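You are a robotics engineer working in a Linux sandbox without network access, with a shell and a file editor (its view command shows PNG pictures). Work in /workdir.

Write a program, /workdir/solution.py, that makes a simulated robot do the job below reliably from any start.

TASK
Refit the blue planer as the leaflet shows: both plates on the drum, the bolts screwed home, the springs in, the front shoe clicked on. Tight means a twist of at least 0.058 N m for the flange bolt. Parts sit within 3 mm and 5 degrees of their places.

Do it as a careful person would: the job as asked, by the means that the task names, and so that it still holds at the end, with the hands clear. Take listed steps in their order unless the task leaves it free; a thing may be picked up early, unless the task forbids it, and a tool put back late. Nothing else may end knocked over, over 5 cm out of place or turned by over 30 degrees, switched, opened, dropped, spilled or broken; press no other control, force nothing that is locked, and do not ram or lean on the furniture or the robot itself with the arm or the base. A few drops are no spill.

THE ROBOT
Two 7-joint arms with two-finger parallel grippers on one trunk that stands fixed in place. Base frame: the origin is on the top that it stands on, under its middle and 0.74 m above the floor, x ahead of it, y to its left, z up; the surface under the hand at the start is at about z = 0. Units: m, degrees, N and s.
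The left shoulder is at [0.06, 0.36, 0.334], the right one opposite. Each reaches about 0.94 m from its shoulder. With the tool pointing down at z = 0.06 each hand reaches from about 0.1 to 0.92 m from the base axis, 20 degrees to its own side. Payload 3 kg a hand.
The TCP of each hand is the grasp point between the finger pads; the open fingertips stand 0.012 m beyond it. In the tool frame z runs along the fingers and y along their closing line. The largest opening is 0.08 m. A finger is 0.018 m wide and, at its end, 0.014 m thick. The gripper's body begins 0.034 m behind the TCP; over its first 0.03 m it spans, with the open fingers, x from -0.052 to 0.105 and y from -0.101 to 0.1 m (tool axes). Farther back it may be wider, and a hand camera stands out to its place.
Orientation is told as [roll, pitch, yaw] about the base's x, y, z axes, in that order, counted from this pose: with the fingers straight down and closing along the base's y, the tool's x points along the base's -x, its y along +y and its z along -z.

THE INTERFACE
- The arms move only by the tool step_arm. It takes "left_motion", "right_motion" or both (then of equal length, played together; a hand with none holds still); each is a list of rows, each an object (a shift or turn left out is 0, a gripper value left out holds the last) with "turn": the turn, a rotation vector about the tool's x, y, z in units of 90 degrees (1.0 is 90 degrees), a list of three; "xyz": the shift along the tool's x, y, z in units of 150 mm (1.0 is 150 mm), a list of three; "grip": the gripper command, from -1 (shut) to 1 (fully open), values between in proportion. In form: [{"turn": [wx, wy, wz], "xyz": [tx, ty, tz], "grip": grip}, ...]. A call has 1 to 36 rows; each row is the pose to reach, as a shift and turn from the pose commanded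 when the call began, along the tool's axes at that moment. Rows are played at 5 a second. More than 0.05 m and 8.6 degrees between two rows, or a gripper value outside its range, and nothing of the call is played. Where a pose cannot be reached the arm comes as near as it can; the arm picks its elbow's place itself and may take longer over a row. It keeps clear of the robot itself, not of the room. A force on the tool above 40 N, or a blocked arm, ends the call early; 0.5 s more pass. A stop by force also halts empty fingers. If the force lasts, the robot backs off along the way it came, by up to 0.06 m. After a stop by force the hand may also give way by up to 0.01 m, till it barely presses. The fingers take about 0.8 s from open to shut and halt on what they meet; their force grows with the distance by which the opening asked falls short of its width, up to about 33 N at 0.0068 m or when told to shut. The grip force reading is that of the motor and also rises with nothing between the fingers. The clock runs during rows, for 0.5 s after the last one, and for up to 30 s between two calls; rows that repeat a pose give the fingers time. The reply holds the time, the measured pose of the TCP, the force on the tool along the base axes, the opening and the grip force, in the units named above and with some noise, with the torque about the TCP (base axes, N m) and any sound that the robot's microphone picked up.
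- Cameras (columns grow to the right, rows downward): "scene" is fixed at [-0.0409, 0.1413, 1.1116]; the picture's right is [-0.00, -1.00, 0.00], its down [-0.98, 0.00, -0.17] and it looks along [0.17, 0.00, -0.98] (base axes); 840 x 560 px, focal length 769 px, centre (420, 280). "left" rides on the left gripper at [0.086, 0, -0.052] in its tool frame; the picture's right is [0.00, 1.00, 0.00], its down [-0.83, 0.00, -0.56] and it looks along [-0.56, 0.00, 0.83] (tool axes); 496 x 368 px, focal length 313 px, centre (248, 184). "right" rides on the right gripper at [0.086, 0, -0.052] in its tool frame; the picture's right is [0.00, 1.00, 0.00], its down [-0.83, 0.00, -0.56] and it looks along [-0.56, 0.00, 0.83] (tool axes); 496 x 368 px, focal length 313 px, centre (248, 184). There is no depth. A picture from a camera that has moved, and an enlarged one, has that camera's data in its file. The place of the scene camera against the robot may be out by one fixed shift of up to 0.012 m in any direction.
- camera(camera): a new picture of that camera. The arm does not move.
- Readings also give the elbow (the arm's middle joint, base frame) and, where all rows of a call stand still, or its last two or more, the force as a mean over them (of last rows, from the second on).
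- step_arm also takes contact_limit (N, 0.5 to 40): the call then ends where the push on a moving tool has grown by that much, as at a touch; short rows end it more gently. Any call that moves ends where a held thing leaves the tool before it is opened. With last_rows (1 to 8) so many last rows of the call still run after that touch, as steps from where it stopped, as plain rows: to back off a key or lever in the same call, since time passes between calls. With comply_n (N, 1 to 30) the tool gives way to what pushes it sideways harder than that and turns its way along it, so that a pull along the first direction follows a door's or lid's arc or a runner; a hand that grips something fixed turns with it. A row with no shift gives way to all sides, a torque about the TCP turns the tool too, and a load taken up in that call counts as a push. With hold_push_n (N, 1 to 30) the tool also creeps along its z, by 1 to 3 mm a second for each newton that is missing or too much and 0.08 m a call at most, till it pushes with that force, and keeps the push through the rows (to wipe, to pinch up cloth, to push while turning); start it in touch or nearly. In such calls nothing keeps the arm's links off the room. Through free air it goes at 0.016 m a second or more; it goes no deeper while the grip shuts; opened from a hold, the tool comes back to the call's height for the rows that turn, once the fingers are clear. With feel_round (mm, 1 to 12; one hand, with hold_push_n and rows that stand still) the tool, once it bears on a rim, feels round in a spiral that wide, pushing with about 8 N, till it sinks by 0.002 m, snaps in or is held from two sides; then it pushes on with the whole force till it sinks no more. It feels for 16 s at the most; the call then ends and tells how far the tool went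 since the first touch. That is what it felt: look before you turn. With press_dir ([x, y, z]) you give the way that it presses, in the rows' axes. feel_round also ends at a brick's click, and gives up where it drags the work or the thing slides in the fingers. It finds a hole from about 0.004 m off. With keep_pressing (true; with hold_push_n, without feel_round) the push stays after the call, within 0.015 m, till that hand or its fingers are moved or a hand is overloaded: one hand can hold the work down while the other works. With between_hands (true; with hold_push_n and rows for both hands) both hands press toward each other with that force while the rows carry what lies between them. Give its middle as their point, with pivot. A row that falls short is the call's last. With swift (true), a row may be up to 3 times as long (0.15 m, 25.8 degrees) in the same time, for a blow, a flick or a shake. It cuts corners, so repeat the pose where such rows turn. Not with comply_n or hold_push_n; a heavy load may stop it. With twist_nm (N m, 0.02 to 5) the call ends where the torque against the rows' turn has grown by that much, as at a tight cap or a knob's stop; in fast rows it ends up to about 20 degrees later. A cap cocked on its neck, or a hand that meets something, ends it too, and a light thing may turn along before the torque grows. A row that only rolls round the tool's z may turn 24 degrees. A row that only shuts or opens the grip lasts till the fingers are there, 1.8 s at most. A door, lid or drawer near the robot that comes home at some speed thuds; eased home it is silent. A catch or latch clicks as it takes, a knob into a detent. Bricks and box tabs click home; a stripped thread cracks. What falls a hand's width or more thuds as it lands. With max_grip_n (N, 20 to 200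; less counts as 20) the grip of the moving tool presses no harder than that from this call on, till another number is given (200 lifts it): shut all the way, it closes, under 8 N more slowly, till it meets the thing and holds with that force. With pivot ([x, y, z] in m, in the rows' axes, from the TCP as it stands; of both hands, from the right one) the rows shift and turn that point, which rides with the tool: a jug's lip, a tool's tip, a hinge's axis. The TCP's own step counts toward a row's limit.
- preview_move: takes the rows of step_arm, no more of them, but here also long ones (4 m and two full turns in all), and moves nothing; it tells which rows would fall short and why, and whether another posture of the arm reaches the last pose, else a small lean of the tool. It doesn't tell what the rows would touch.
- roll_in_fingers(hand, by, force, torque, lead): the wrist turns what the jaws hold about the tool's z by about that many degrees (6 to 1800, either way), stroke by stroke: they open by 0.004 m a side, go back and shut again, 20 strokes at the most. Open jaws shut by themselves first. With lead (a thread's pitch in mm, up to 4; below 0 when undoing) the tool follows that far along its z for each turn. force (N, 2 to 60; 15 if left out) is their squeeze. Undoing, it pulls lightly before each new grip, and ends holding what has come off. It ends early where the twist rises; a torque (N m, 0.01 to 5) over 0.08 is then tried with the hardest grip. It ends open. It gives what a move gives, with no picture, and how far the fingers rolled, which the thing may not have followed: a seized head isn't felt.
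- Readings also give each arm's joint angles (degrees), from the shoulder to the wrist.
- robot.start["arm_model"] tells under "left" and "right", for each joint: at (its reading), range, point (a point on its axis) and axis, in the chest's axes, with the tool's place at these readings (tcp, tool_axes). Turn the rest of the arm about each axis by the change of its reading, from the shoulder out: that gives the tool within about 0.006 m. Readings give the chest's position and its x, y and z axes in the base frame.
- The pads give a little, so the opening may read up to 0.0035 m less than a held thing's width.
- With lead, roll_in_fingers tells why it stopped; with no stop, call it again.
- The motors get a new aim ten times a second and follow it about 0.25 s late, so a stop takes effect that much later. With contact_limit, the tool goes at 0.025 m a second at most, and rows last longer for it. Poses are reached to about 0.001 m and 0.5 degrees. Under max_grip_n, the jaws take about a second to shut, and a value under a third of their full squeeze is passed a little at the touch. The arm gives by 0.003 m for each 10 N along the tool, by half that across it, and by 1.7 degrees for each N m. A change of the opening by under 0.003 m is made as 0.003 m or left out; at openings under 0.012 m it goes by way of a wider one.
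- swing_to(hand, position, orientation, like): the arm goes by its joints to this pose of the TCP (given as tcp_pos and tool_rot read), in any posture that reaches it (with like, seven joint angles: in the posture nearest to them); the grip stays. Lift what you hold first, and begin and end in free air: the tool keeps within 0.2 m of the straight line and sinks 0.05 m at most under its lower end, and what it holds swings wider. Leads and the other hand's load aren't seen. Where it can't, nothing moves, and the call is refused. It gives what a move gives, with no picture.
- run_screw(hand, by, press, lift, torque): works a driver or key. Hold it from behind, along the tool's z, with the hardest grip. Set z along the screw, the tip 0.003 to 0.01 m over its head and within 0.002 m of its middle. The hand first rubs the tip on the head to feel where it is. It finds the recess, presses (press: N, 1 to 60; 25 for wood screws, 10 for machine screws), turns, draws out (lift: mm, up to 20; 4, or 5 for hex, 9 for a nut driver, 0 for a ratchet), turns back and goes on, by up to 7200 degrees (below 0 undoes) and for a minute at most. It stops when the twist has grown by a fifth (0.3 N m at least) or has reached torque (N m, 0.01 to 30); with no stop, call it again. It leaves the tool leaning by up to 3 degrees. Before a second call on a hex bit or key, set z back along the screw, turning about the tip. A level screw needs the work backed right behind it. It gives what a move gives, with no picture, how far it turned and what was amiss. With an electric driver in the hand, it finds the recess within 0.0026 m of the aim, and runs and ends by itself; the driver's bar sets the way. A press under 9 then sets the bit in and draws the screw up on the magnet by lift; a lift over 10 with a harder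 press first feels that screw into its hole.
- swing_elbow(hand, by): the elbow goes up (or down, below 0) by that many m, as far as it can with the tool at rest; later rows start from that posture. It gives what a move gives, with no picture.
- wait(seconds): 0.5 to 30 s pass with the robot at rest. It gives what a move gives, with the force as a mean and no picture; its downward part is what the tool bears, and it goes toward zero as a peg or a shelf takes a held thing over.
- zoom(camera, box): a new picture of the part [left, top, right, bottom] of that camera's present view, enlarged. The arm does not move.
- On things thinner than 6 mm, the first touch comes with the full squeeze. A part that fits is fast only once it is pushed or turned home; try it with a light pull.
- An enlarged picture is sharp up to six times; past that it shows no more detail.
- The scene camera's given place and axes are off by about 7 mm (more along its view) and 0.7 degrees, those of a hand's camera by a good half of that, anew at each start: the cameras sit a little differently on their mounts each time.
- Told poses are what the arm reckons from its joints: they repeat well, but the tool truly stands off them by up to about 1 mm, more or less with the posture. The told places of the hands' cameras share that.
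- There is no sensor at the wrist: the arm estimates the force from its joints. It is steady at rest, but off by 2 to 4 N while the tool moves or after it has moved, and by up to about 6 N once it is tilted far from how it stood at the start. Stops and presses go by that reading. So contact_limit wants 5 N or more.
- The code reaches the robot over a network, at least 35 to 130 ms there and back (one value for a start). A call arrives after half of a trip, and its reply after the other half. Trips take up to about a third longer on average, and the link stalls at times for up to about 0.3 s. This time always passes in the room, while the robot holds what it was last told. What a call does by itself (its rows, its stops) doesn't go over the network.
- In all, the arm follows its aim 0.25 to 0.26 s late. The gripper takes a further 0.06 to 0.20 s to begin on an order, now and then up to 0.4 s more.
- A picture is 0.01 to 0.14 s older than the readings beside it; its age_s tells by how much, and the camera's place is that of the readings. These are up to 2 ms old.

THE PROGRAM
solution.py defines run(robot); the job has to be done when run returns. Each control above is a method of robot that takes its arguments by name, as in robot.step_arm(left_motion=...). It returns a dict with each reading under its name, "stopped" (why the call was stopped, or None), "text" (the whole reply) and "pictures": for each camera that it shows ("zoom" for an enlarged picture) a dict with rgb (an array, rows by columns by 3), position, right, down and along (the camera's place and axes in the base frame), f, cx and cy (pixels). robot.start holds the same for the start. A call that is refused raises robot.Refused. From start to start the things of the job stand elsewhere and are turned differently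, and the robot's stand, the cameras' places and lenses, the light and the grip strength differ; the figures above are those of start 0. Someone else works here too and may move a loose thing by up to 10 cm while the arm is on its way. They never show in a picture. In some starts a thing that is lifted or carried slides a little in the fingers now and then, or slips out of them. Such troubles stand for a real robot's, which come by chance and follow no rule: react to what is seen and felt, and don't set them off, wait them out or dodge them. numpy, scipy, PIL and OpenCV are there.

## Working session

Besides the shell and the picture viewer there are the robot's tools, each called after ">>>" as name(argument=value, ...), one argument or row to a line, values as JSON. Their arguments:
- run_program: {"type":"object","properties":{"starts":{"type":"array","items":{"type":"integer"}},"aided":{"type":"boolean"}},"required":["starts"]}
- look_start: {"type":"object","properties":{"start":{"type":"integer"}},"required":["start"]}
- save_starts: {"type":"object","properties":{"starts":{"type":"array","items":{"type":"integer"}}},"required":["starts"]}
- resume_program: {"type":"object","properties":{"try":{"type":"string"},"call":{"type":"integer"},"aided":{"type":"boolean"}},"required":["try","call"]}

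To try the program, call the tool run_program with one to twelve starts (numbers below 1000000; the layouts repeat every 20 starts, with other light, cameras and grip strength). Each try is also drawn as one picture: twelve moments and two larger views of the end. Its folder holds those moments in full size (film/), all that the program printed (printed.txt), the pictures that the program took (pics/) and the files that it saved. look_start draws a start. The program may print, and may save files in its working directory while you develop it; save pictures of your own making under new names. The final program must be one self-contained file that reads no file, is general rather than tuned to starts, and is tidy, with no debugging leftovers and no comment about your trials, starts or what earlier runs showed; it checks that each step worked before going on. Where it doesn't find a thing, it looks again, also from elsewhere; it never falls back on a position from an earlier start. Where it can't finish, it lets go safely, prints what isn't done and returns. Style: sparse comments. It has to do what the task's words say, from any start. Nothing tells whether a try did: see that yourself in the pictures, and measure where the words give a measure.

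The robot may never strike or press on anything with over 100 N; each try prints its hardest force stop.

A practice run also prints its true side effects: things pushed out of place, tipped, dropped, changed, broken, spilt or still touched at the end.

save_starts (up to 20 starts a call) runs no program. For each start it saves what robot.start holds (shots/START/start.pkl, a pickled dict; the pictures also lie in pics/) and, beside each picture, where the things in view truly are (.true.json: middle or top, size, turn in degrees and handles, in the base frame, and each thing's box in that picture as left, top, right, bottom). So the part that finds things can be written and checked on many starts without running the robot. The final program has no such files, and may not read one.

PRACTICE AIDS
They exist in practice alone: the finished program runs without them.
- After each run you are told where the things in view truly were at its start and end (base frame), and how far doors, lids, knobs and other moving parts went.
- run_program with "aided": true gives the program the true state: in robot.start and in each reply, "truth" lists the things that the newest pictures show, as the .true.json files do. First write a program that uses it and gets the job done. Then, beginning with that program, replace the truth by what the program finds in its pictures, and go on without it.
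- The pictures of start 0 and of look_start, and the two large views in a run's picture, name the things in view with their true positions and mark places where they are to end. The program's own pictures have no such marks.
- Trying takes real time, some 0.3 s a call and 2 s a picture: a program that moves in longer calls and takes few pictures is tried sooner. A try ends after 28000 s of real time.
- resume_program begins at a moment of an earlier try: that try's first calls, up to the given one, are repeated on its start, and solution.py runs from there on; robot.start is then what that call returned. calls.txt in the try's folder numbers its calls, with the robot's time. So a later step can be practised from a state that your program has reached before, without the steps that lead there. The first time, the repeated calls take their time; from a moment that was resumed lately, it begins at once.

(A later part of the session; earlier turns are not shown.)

>>> run_program(
  starts=[0,1,2,3,4,5,6,7,8,9],
  aided=true,
)

```text
start 0: the program ran to its end; ended at 47 s after 42 calls; force stops 0; side effects: none; picture: runs/010_start0/film.png
truly, at the start (base frame, m): setting plate middle [0.144, 0.2, 0.021], turned -90.0 degrees; drum clamp plate middle [0.144, 0.148, 0.022], turned -90.0 degrees; shoe spring middle [0.147, -0.101, 0.014], turned -87.0 degrees; shoe spring middle [0.163, -0.071, 0.014], turned -90.0 degrees; flange bolt middle [0.091, 0.134, 0.007], turned -62.0 degrees; flange bolt middle [0.161, 0.105, 0.022], turned -90.0 degrees; flange bolt middle [0.146, 0.081, 0.022], turned -90.0 degrees; front shoe middle [0.14, -0.2, 0.014], turned -84.0 degrees; planer leaflet middle [0.477, 0.329, 0.133], turned -83.0 degrees
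truly, at the end (base frame, m): setting plate middle [0.144, 0.2, 0.021], turned -90.0 degrees; drum clamp plate middle [0.144, 0.148, 0.022], turned -90.0 degrees; shoe spring middle [0.147, -0.101, 0.014], turned -87.0 degrees; shoe spring middle [0.163, -0.071, 0.014], turned -90.0 degrees; flange bolt middle [0.091, 0.134, 0.007], turned -62.0 degrees; flange bolt middle [0.161, 0.105, 0.022], turned -90.0 degrees; flange bolt middle [0.146, 0.081, 0.022], turned -90.0 degrees; front shoe middle [0.14, -0.2, 0.014], turned -84.0 degrees; pivot nut middle [0.277, -0.42, 0.049], turned -90.0 degrees

start 1: the program ran to its end; ended at 50 s after 42 calls; force stops 0; side effects: none; picture: runs/010_start1/film.png
truly, at the start (base frame, m): setting plate middle [0.244, 0.2, 0.021], turned -90.0 degrees; drum clamp plate middle [0.244, 0.148, 0.022], turned -90.0 degrees; shoe spring middle [0.225, -0.071, 0.014], turned -90.0 degrees; shoe spring middle [0.263, -0.071, 0.014], turned -90.0 degrees; flange bolt middle [0.231, 0.105, 0.022], turned -90.0 degrees; flange bolt middle [0.261, 0.105, 0.022], turned -90.0 degrees; flange bolt middle [0.246, 0.081, 0.022], turned -90.0 degrees; front shoe middle [0.244, -0.129, 0.025], turned -90.0 degrees; planer leaflet middle [0.564, 0.235, 0.133], turned -76.0 degrees
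truly, at the end (base frame, m): setting plate middle [0.244, 0.2, 0.021], turned -90.0 degrees; drum clamp plate middle [0.244, 0.148, 0.022], turned -90.0 degrees; shoe spring middle [0.225, -0.071, 0.014], turned -90.0 degrees; shoe spring middle [0.263, -0.071, 0.014], turned -90.0 degrees; flange bolt middle [0.231, 0.105, 0.022], turned -90.0 degrees; flange bolt middle [0.261, 0.105, 0.022], turned -90.0 degrees; flange bolt middle [0.246, 0.081, 0.022], turned -90.0 degrees; front shoe middle [0.244, -0.129, 0.025], turned -90.0 degrees; planer leaflet middle [0.564, 0.235, 0.133], turned -76.0 degrees

start 2: the program ran to its end; ended at 46 s after 41 calls; force stops 0; side effects: none; picture: runs/010_start2/film.png
truly, at the start (base frame, m): setting plate middle [0.194, 0.25, 0.021], turned -90.0 degrees; drum clamp plate middle [0.194, 0.198, 0.022], turned -90.0 degrees; shoe spring middle [0.175, -0.021, 0.014], turned -90.0 degrees; shoe spring middle [0.213, -0.021, 0.014], turned -90.0 degrees; flange bolt middle [0.181, 0.155, 0.022], turned -90.0 degrees; flange bolt middle [0.211, 0.155, 0.022], turned -90.0 degrees; flange bolt middle [0.201, 0.115, 0.019], turned 66.0 degrees; front shoe middle [0.194, -0.079, 0.025], turned -90.0 degrees; planer leaflet middle [0.541, 0.347, 0.133], turned -93.0 degrees
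truly, at the end (base frame, m): setting plate middle [0.194, 0.25, 0.021], turned -90.0 degrees; drum clamp plate middle [0.194, 0.198, 0.022], turned -90.0 degrees; shoe spring middle [0.175, -0.021, 0.014], turned -90.0 degrees; shoe spring middle [0.213, -0.021, 0.014], turned -90.0 degrees; flange bolt middle [0.181, 0.155, 0.022], turned -90.0 degrees; flange bolt middle [0.211, 0.155, 0.022], turned -90.0 degrees; flange bolt middle [0.201, 0.115, 0.019], turned 66.0 degrees; front shoe middle [0.194, -0.079, 0.025], turned -90.0 degrees; planer leaflet middle [0.541, 0.347, 0.133], turned -93.0 degrees

start 3: the program ran to its end; ended at 46 s after 41 calls; force stops 0; side effects: none; picture: runs/010_start3/film.png
truly, at the start (base frame, m): setting plate middle [0.244, 0.35, 0.021], turned -90.0 degrees; drum clamp plate middle [0.244, 0.298, 0.022], turned -90.0 degrees; shoe spring middle [0.225, 0.079, 0.014], turned -90.0 degrees; flange bolt middle [0.231, 0.255, 0.022], turned -90.0 degrees; flange bolt middle [0.261, 0.255, 0.022], turned -90.0 degrees; flange bolt middle [0.246, 0.231, 0.022], turned -90.0 degrees; front shoe middle [0.31, -0.099, 0.017], turned 109.0 degrees; planer leaflet middle [0.541, 0.495, 0.133], turned -79.0 degrees
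truly, at the end (base frame, m): setting plate middle [0.244, 0.35, 0.021], turned -90.0 degrees; drum clamp plate middle [0.244, 0.298, 0.022], turned -90.0 degrees; shoe spring middle [0.225, 0.079, 0.014], turned -90.0 degrees; shoe spring middle [0.268, 0.055, 0.014], turned -92.0 degrees; flange bolt middle [0.231, 0.255, 0.022], turned -90.0 degrees; flange bolt middle [0.261, 0.255, 0.022], turned -90.0 degrees; flange bolt middle [0.246, 0.231, 0.022], turned -90.0 degrees; front shoe middle [0.31, -0.099, 0.017], turned 109.0 degrees

start 4: the program ran to its end; ended at 48 s after 41 calls; force stops 0; side effects: none; picture: runs/010_start4/film.png
truly, at the start (base frame, m): setting plate middle [0.194, 0.25, 0.021], turned -90.0 degrees; drum clamp plate middle [0.194, 0.198, 0.022], turned -90.0 degrees; shoe spring middle [0.175, -0.021, 0.014], turned -90.0 degrees; shoe spring middle [0.213, -0.021, 0.014], turned -90.0 degrees; flange bolt middle [0.181, 0.155, 0.022], turned -90.0 degrees; flange bolt middle [0.211, 0.155, 0.022], turned -90.0 degrees; flange bolt middle [0.216, 0.12, 0.022], turned 29.0 degrees; front shoe middle [0.194, -0.079, 0.025], turned -90.0 degrees; planer leaflet middle [0.545, 0.333, 0.133], turned -80.0 degrees
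truly, at the end (base frame, m): setting plate middle [0.194, 0.25, 0.021], turned -90.0 degrees; drum clamp plate middle [0.194, 0.198, 0.022], turned -90.0 degrees; shoe spring middle [0.175, -0.021, 0.014], turned -90.0 degrees; shoe spring middle [0.213, -0.021, 0.014], turned -90.0 degrees; flange bolt middle [0.181, 0.155, 0.022], turned -90.0 degrees; flange bolt middle [0.211, 0.155, 0.022], turned -90.0 degrees; flange bolt middle [0.216, 0.12, 0.022], turned 29.0 degrees; front shoe middle [0.194, -0.079, 0.025], turned -90.0 degrees; pivot nut middle [0.327, -0.37, 0.049], turned -90.0 degrees; planer leaflet middle [0.545, 0.333, 0.133], turned -80.0 degrees

start 5: the program ran to its end; ended at 47 s after 42 calls; force stops 0; side effects: none; picture: runs/010_start5/film.png
truly, at the start (base frame, m): setting plate middle [0.194, 0.25, 0.021], turned -90.0 degrees; drum clamp plate middle [0.194, 0.198, 0.022], turned -90.0 degrees; shoe spring middle [0.175, -0.021, 0.014], turned -90.0 degrees; shoe spring middle [0.214, -0.022, 0.014], turned -108.0 degrees; flange bolt middle [0.181, 0.155, 0.022], turned -90.0 degrees; flange bolt middle [0.211, 0.155, 0.022], turned -90.0 degrees; flange bolt middle [0.196, 0.131, 0.022], turned -90.0 degrees; front shoe middle [0.18, -0.119, 0.018], turned -105.0 degrees; planer leaflet middle [0.521, 0.305, 0.133], turned -87.0 degrees
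truly, at the end (base frame, m): setting plate middle [0.194, 0.25, 0.021], turned -90.0 degrees; drum clamp plate middle [0.194, 0.198, 0.022], turned -90.0 degrees; shoe spring middle [0.175, -0.021, 0.014], turned -90.0 degrees; shoe spring middle [0.214, -0.022, 0.014], turned -108.0 degrees; flange bolt middle [0.181, 0.155, 0.022], turned -90.0 degrees; flange bolt middle [0.211, 0.155, 0.022], turned -90.0 degrees; flange bolt middle [0.196, 0.131, 0.022], turned -90.0 degrees; front shoe middle [0.18, -0.119, 0.018], turned -105.0 degrees; planer leaflet middle [0.521, 0.305, 0.133], turned -87.0 degrees

start 6: the program ran to its end; ended at 49 s after 42 calls; force stops 0; side effects: none; picture: runs/010_start6/film.png
truly, at the start (base frame, m): setting plate middle [0.244, 0.2, 0.021], turned -90.0 degrees; drum clamp plate middle [0.244, 0.148, 0.022], turned -90.0 degrees; shoe spring middle [0.25, -0.101, 0.014], turned -88.0 degrees; shoe spring middle [0.263, -0.071, 0.014], turned -90.0 degrees; flange bolt middle [0.231, 0.105, 0.022], turned -90.0 degrees; flange bolt middle [0.261, 0.105, 0.022], turned -90.0 degrees; flange bolt middle [0.246, 0.081, 0.022], turned -90.0 degrees; front shoe middle [0.251, -0.185, 0.02], turned -179.0 degrees; planer leaflet middle [0.557, 0.299, 0.133], turned -73.0 degrees
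truly, at the end (base frame, m): setting plate middle [0.244, 0.2, 0.021], turned -90.0 degrees; drum clamp plate middle [0.244, 0.148, 0.022], turned -90.0 degrees; shoe spring middle [0.25, -0.101, 0.014], turned -88.0 degrees; shoe spring middle [0.263, -0.071, 0.014], turned -90.0 degrees; flange bolt middle [0.231, 0.105, 0.022], turned -90.0 degrees; flange bolt middle [0.261, 0.105, 0.022], turned -90.0 degrees; flange bolt middle [0.246, 0.081, 0.022], turned -90.0 degrees; front shoe middle [0.251, -0.185, 0.02], turned -179.0 degrees; pivot nut middle [0.377, -0.42, 0.049], turned -90.0 degrees; planer leaflet middle [0.557, 0.299, 0.133], turned -73.0 degrees

start 7: the program ran to its end; ended at 47 s after 42 calls; force stops 0; side effects: none; picture: runs/010_start7/film.png
truly, at the start (base frame, m): setting plate middle [0.244, 0.2, 0.021], turned -90.0 degrees; drum clamp plate middle [0.244, 0.148, 0.022], turned -90.0 degrees; shoe spring middle [0.263, -0.071, 0.014], turned -90.0 degrees; flange bolt middle [0.231, 0.105, 0.022], turned -90.0 degrees; flange bolt middle [0.261, 0.105, 0.022], turned -90.0 degrees; flange bolt middle [0.239, 0.07, 0.022], turned -34.0 degrees; front shoe middle [0.239, -0.203, 0.014], turned -87.0 degrees; planer leaflet middle [0.547, 0.333, 0.133], turned -77.0 degrees
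truly, at the end (base frame, m): shoe spring middle [0.25, -0.1, 0.014], turned -91.0 degrees; shoe spring middle [0.263, -0.071, 0.014], turned -90.0 degrees; front shoe middle [0.239, -0.203, 0.014], turned -87.0 degrees

start 8: the program ran to its end; ended at 47 s after 41 calls; force stops 0; side effects: none; picture: runs/010_start8/film.png
truly, at the start (base frame, m): setting plate middle [0.244, 0.25, 0.021], turned -90.0 degrees; drum clamp plate middle [0.244, 0.198, 0.022], turned -90.0 degrees; shoe spring middle [0.225, -0.021, 0.014], turned -90.0 degrees; shoe spring middle [0.262, -0.02, 0.014], turned -86.0 degrees; flange bolt middle [0.231, 0.155, 0.022], turned -90.0 degrees; flange bolt middle [0.261, 0.155, 0.022], turned -90.0 degrees; flange bolt middle [0.246, 0.131, 0.022], turned -90.0 degrees; front shoe middle [0.252, -0.143, 0.014], turned 99.0 degrees; planer leaflet middle [0.594, 0.379, 0.133], turned -91.0 degrees
truly, at the end (base frame, m): setting plate middle [0.244, 0.25, 0.021], turned -90.0 degrees; drum clamp plate middle [0.244, 0.198, 0.022], turned -90.0 degrees; shoe spring middle [0.225, -0.021, 0.014], turned -90.0 degrees; shoe spring middle [0.262, -0.02, 0.014], turned -86.0 degrees; flange bolt middle [0.231, 0.155, 0.022], turned -90.0 degrees; flange bolt middle [0.261, 0.155, 0.022], turned -90.0 degrees; flange bolt middle [0.246, 0.131, 0.022], turned -90.0 degrees; front shoe middle [0.252, -0.143, 0.014], turned 99.0 degrees

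start 9: the program ran to its end; ended at 50 s after 42 calls; force stops 0; side effects: none; picture: runs/010_start9/film.png
truly, at the start (base frame, m): setting plate middle [0.244, 0.1, 0.021], turned -90.0 degrees; drum clamp plate middle [0.244, 0.048, 0.022], turned -90.0 degrees; shoe spring middle [0.225, -0.17, 0.014], turned -83.0 degrees; shoe spring middle [0.263, -0.171, 0.014], turned -90.0 degrees; flange bolt middle [0.231, 0.005, 0.022], turned -90.0 degrees; flange bolt middle [0.261, 0.005, 0.022], turned -90.0 degrees; flange bolt middle [0.246, -0.019, 0.022], turned -90.0 degrees; front shoe middle [0.244, -0.229, 0.025], turned -90.0 degrees; planer leaflet middle [0.594, 0.138, 0.133], turned -91.0 degrees
truly, at the end (base frame, m): setting plate middle [0.244, 0.1, 0.021], turned -90.0 degrees; drum clamp plate middle [0.244, 0.048, 0.022], turned -90.0 degrees; shoe spring middle [0.225, -0.17, 0.014], turned -83.0 degrees; shoe spring middle [0.263, -0.171, 0.014], turned -90.0 degrees; flange bolt middle [0.231, 0.005, 0.022], turned -90.0 degrees; flange bolt middle [0.261, 0.005, 0.022], turned -90.0 degrees; flange bolt middle [0.246, -0.019, 0.022], turned -90.0 degrees; front shoe middle [0.244, -0.229, 0.025], turned -90.0 degrees; planer leaflet middle [0.594, 0.138, 0.133], turned -91.0 degrees; pivot nut middle [0.377, -0.52, 0.049], turned -90.0 degrees
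```

```bash
cd /workdir && ls -la . src dev runs && cat src/01_math.py src/02_models.py
```

```text
.:
total 64
drwxr-xr-x  9 agent agent  4096 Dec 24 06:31 .
drwxr-xr-x 22 root  root   4096 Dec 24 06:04 ..
drwxr-xr-x  2 agent agent  4096 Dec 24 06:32 dev
drwxr-xr-x  2 agent agent  4096 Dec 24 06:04 pics
drwxr-xr-x 21 agent agent  4096 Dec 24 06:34 runs
drwxr-xr-x 22 agent agent  4096 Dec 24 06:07 shots
-rw-r--r--  1 agent agent 23110 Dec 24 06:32 solution.py
drwxr-xr-x  2 agent agent  4096 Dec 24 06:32 src
drwxr-xr-x  3 agent agent  4096 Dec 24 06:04 start0
drwxr-xr-x  2 agent agent  4096 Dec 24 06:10 view

dev:
total 100
drwxr-xr-x 2 agent agent  4096 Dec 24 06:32 .
drwxr-xr-x 9 agent agent  4096 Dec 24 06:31 ..
-rw-r--r-- 1 agent agent  3012 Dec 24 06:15 base0.py
-rwxr-xr-x 1 agent agent   184 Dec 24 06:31 build.sh
-rw-r--r-- 1 agent agent   723 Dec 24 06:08 e1.py
-rw-r--r-- 1 agent agent  1222 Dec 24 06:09 e2.py
-rw-r--r-- 1 agent agent  1839 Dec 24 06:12 e3.py
-rw-r--r-- 1 agent agent  1136 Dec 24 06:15 e4.py
-rw-r--r-- 1 agent agent   815 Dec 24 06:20 e5.py
-rw-r--r-- 1 agent agent   820 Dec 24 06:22 e6.py
-rw-r--r-- 1 agent agent   609 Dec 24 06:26 e7.py
-rw-r--r-- 1 agent agent  1286 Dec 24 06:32 g1.py
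-rw-r--r-- 1 agent agent 21215 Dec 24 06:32 lib.py
-rw-r--r-- 1 agent agent   669 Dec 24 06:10 mont.py
-rw-r--r-- 1 agent agent  1860 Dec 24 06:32 off.py
-rw-r--r-- 1 agent agent  1175 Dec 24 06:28 ortho.py
-rw-r--r-- 1 agent agent   609 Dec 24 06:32 rec.py
-rw-r--r-- 1 agent agent  1410 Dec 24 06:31 t_arm.py
-rw-r--r-- 1 agent agent  2457 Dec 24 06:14 tri.py
-rw-r--r-- 1 agent agent   952 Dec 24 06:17 tri2.py

runs:
total 84
drwxr-xr-x 21 agent agent 4096 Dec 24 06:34 .
drwxr-xr-x  9 agent agent 4096 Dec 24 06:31 ..
drwxr-xr-x  4 agent agent 4096 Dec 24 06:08 002_start9
drwxr-xr-x  4 agent agent 4096 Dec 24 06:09 003_start9
drwxr-xr-x  3 agent agent 4096 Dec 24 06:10 004_start11
drwxr-xr-x  4 agent agent 4096 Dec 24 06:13 005_start0
drwxr-xr-x  4 agent agent 4096 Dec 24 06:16 006_start9
drwxr-xr-x  4 agent agent 4096 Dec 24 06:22 007_start8
drwxr-xr-x  4 agent agent 4096 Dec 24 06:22 007_start9
drwxr-xr-x  4 agent agent 4096 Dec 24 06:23 008_start9
drwxr-xr-x  4 agent agent 4096 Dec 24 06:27 009_start15
drwxr-xr-x  4 agent agent 4096 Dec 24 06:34 010_start0
drwxr-xr-x  4 agent agent 4096 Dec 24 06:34 010_start1
drwxr-xr-x  4 agent agent 4096 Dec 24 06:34 010_start2
drwxr-xr-x  4 agent agent 4096 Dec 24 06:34 010_start3
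drwxr-xr-x  4 agent agent 4096 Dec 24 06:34 010_start4
drwxr-xr-x  4 agent agent 4096 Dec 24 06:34 010_start5
drwxr-xr-x  4 agent agent 4096 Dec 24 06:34 010_start6
drwxr-xr-x  4 agent agent 4096 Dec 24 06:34 010_start7
drwxr-xr-x  4 agent agent 4096 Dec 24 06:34 010_start8
drwxr-xr-x  4 agent agent 4096 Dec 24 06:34 010_start9

src:
total 40
drwxr-xr-x 2 agent agent 4096 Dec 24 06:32 .
drwxr-xr-x 9 agent agent 4096 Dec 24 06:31 ..
-rw-r--r-- 1 agent agent 5046 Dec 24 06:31 01_math.py
-rw-r--r-- 1 agent agent 1327 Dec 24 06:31 02_models.py
-rw-r--r-- 1 agent agent 5992 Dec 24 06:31 03_vision.py
-rw-r--r-- 1 agent agent 3903 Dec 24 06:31 04_kinematics.py
-rw-r--r-- 1 agent agent 4947 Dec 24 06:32 05_hand.py
"""Refit the planer: two plates, three bolts, two springs and the front shoe.

Lengths are in mm, angles in degrees, poses are 4x4 matrices. The planer's frame has its origin
at the drum's middle hole, x along the row of holes and y toward the rear sole.
"""
import math
from itertools import product

import cv2
import numpy as np
from scipy.optimize import least_squares
from scipy.spatial import ConvexHull
from scipy.spatial.transform import Rotation

UP = np.array([0.0, 0.0, 1.0])


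class Trouble(Exception):
    """A step did not work."""


# ---------------------------------------------------------------- poses

def twist(v):
    T = np.eye(4)
    T[:3, :3] = cv2.Rodrigues(np.radians(np.asarray(v[3:6], float)))[0]
    T[:3, 3] = v[:3]
    return T


def untwist(T):
    return np.r_[T[:3, 3], Rotation.from_matrix(T[:3, :3]).as_rotvec(degrees=True)]


def at(x=0.0, y=0.0, z=0.0):
    return twist([x, y, z, 0, 0, 0])


def rx(a):
    return twist([0, 0, 0, a, 0, 0])


def ry(a):
    return twist([0, 0, 0, 0, a, 0])


def rz(a):
    return twist([0, 0, 0, 0, 0, a])


def inv(T):
    out = np.eye(4)
    out[:3, :3] = T[:3, :3].T
    out[:3, 3] = -T[:3, :3].T @ T[:3, 3]
    return out


def carry(T, points):
    return np.asarray(points, float) @ T[:3, :3].T + T[:3, 3]


def unit(v):
    return v / (np.linalg.norm(v, axis=-1, keepdims=True) + 1e-12)


def angle(a, b):
    return math.degrees(math.acos(np.clip(unit(a) @ unit(b), -1, 1)))


def heading(v):
    return math.degrees(math.atan2(v[1], v[0]))


def gap(A, B):
    v = untwist(inv(A) @ B)
    return np.linalg.norm(v[:3]), np.linalg.norm(v[3:])


def aligned(T, axis, direction):
    """T turned about its own origin by the least that lays one of its axes along a direction."""
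    normal = np.cross(T[:3, axis], direction)
    out = twist(np.r_[0, 0, 0, unit(normal) * angle(T[:3, axis], direction)]) @ T
    out[:3, 3] = T[:3, 3]
    return out


def between(A, B, share):
    return A @ twist(untwist(inv(A) @ B) * share)


DOWN = ry(180)


# ---------------------------------------------------------------- shapes

def box(xs, ys, zs):
    return np.array(list(product(xs, ys, zs)), float)


def lathe(profile, x=0.0, y=0.0, sides=24):
    a = np.arange(sides) * 2 * np.pi / sides
    return np.vstack([np.c_[x + r * np.cos(a), y + r * np.sin(a), np.full(sides, z)] for r, z in profile])


class Shape:
    """Convex solids and rings on their faces; hidden solids only block the view."""

    def __init__(self, solids, rings=(), hidden=(), lines=(), step=1.5):
        self.solids = [np.asarray(s, float) for s in solids]
        self.corners = np.vstack(self.solids + list(hidden))
        self.planes, rows = [], []
        for k, solid in enumerate(self.solids + list(hidden)):
            hull = ConvexHull(solid)
            self.planes.append(np.unique(hull.equations.round(5), axis=0))
            for i, j in product(range(len(hull.simplices) * (k < len(self.solids))), range(3)):
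                n, m = hull.equations[i, :3], hull.equations[hull.neighbors[i, j], :3]
                if hull.neighbors[i, j] > i and n @ m < 0.9999:
                    rows += self.samples(*solid[np.delete(hull.simplices[i], j)], n, m, step)
        for a, b, normal in lines:
            rows += self.samples(np.array(a, float), np.array(b, float), normal, normal, step)
        for x, y, z, r, side in rings:
            for a in np.linspace(0, 2 * np.pi, max(20, int(12 * r / step)), endpoint=False):
                c, s = math.cos(a), math.sin(a)
                rows.append([x + r * c, y + r * s, z, -s, c, 0, 0, 0, side, 0, 0, side])
        self.points, self.tangents, self.n, self.m = np.split(np.array(rows), 4, axis=1)
        bend = (self.n * self.m).sum(1)
        self.sharp = (bend < 0.7) | (bend > 0.9999)

    @staticmethod
    def samples(a, b, n, m, step):
        count = max(1, round(np.linalg.norm(b - a) / step))
        return [np.r_[a + (b - a) * (i + 0.5) / count, unit(b - a), n, m] for i in range(count)]

    def hides(self, points, eye, grow=-0.15):
        hit = np.zeros(len(points), bool)
        for planes in self.planes:
            room = grow - points @ planes[:, :3].T - planes[:, 3]
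            rate = (eye - points) @ planes[:, :3].T
            t = room / np.where(np.abs(rate) < 1e-9, 1e-9, rate)
            enter = np.where(rate < 0, t, 0).max(1).clip(0)
            hit |= enter < np.where(rate >= 0, t, 1).min(1).clip(None, 1)
        return hit

    def outline(self, T, blockers=()):
        """Visible edge points of the shape at T; T and the blockers' poses are in the camera's frame."""
        eye = inv(T)[:3, 3]
        front = ((eye - self.points) * self.n).sum(1) > 0
        other = ((eye - self.points) * self.m).sum(1) > 0
        seen = np.flatnonzero((front != other) | (front & self.sharp))
        seen = seen[~self.hides(self.points[seen], eye)]
        for shape, B, grow in blockers:
            seen = seen[~shape.hides(carry(inv(B) @ T, self.points[seen]), inv(B)[:3, 3], grow)]
        return seen


# ---------------------------------------------------------------- what the things look like

BENCH = -152.0
HOLES = (-27.0, 0.0, 27.0)
POCKETS = ((-22.0, -56.0), (22.0, -56.0))
FRONT, SOLE = -5.0, 13.0

PLANER = Shape(
    [box((-38.7, 38.7), (-84.4, -28.0), (-12, FRONT)), box((-12, 12), (-27.7, -21.7), (-12, -3.3)),
     box((-40, 40), (26.3, 206), (5, SOLE))],
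    [(x, 0, 0, 2.9, 1) for x in HOLES] + [(x, y, FRONT, 7.6, 1) for x, y in POCKETS]
    + [(x, y, SOLE, 6.0, 1) for x in (-22.5, 22.5) for y in (46, 176)],
    [box((-40, 40), (-20, 20), (-30, 0)), box((-50, -41), (-27, 130), (-60, 4)),
     box((41, 50), (-27, 40), (-60, 4))], step=2.5)


def finger(side):
    mirror = np.array([1, side, 1])
    tip = [(x, y, z) for x, z in ((8.7, -5.5), (8.7, 8.5), (7.5, 11), (5, 12)) for y in (0, 14.4)]
    tip = np.array(tip + [(-x, y, z) for x, y, z in tip]) * mirror
    stem = np.vstack([box((-9, 9), (8, 16), (-5.5,)), box((-11, 11), (4, 27), (-36,))]) * mirror
    lines = [((8.7, 0, -5.5), (8.7, 9, -5.5), (1, 0, 0)), ((8.7, 9.9, -4.5), (8.7, 9.6, 7), (1, 0, 0))]
    return Shape([tip], hidden=[stem], lines=[(np.array(a) * mirror, np.array(b) * mirror, n) for a, b, n in lines],
                 step=0.6)


FINGERS = {side: finger(side) for side in (-1, 1)}
MOUNT = at(86.4, 0, -52.1) @ ry(-34.25) @ rz(90)
```

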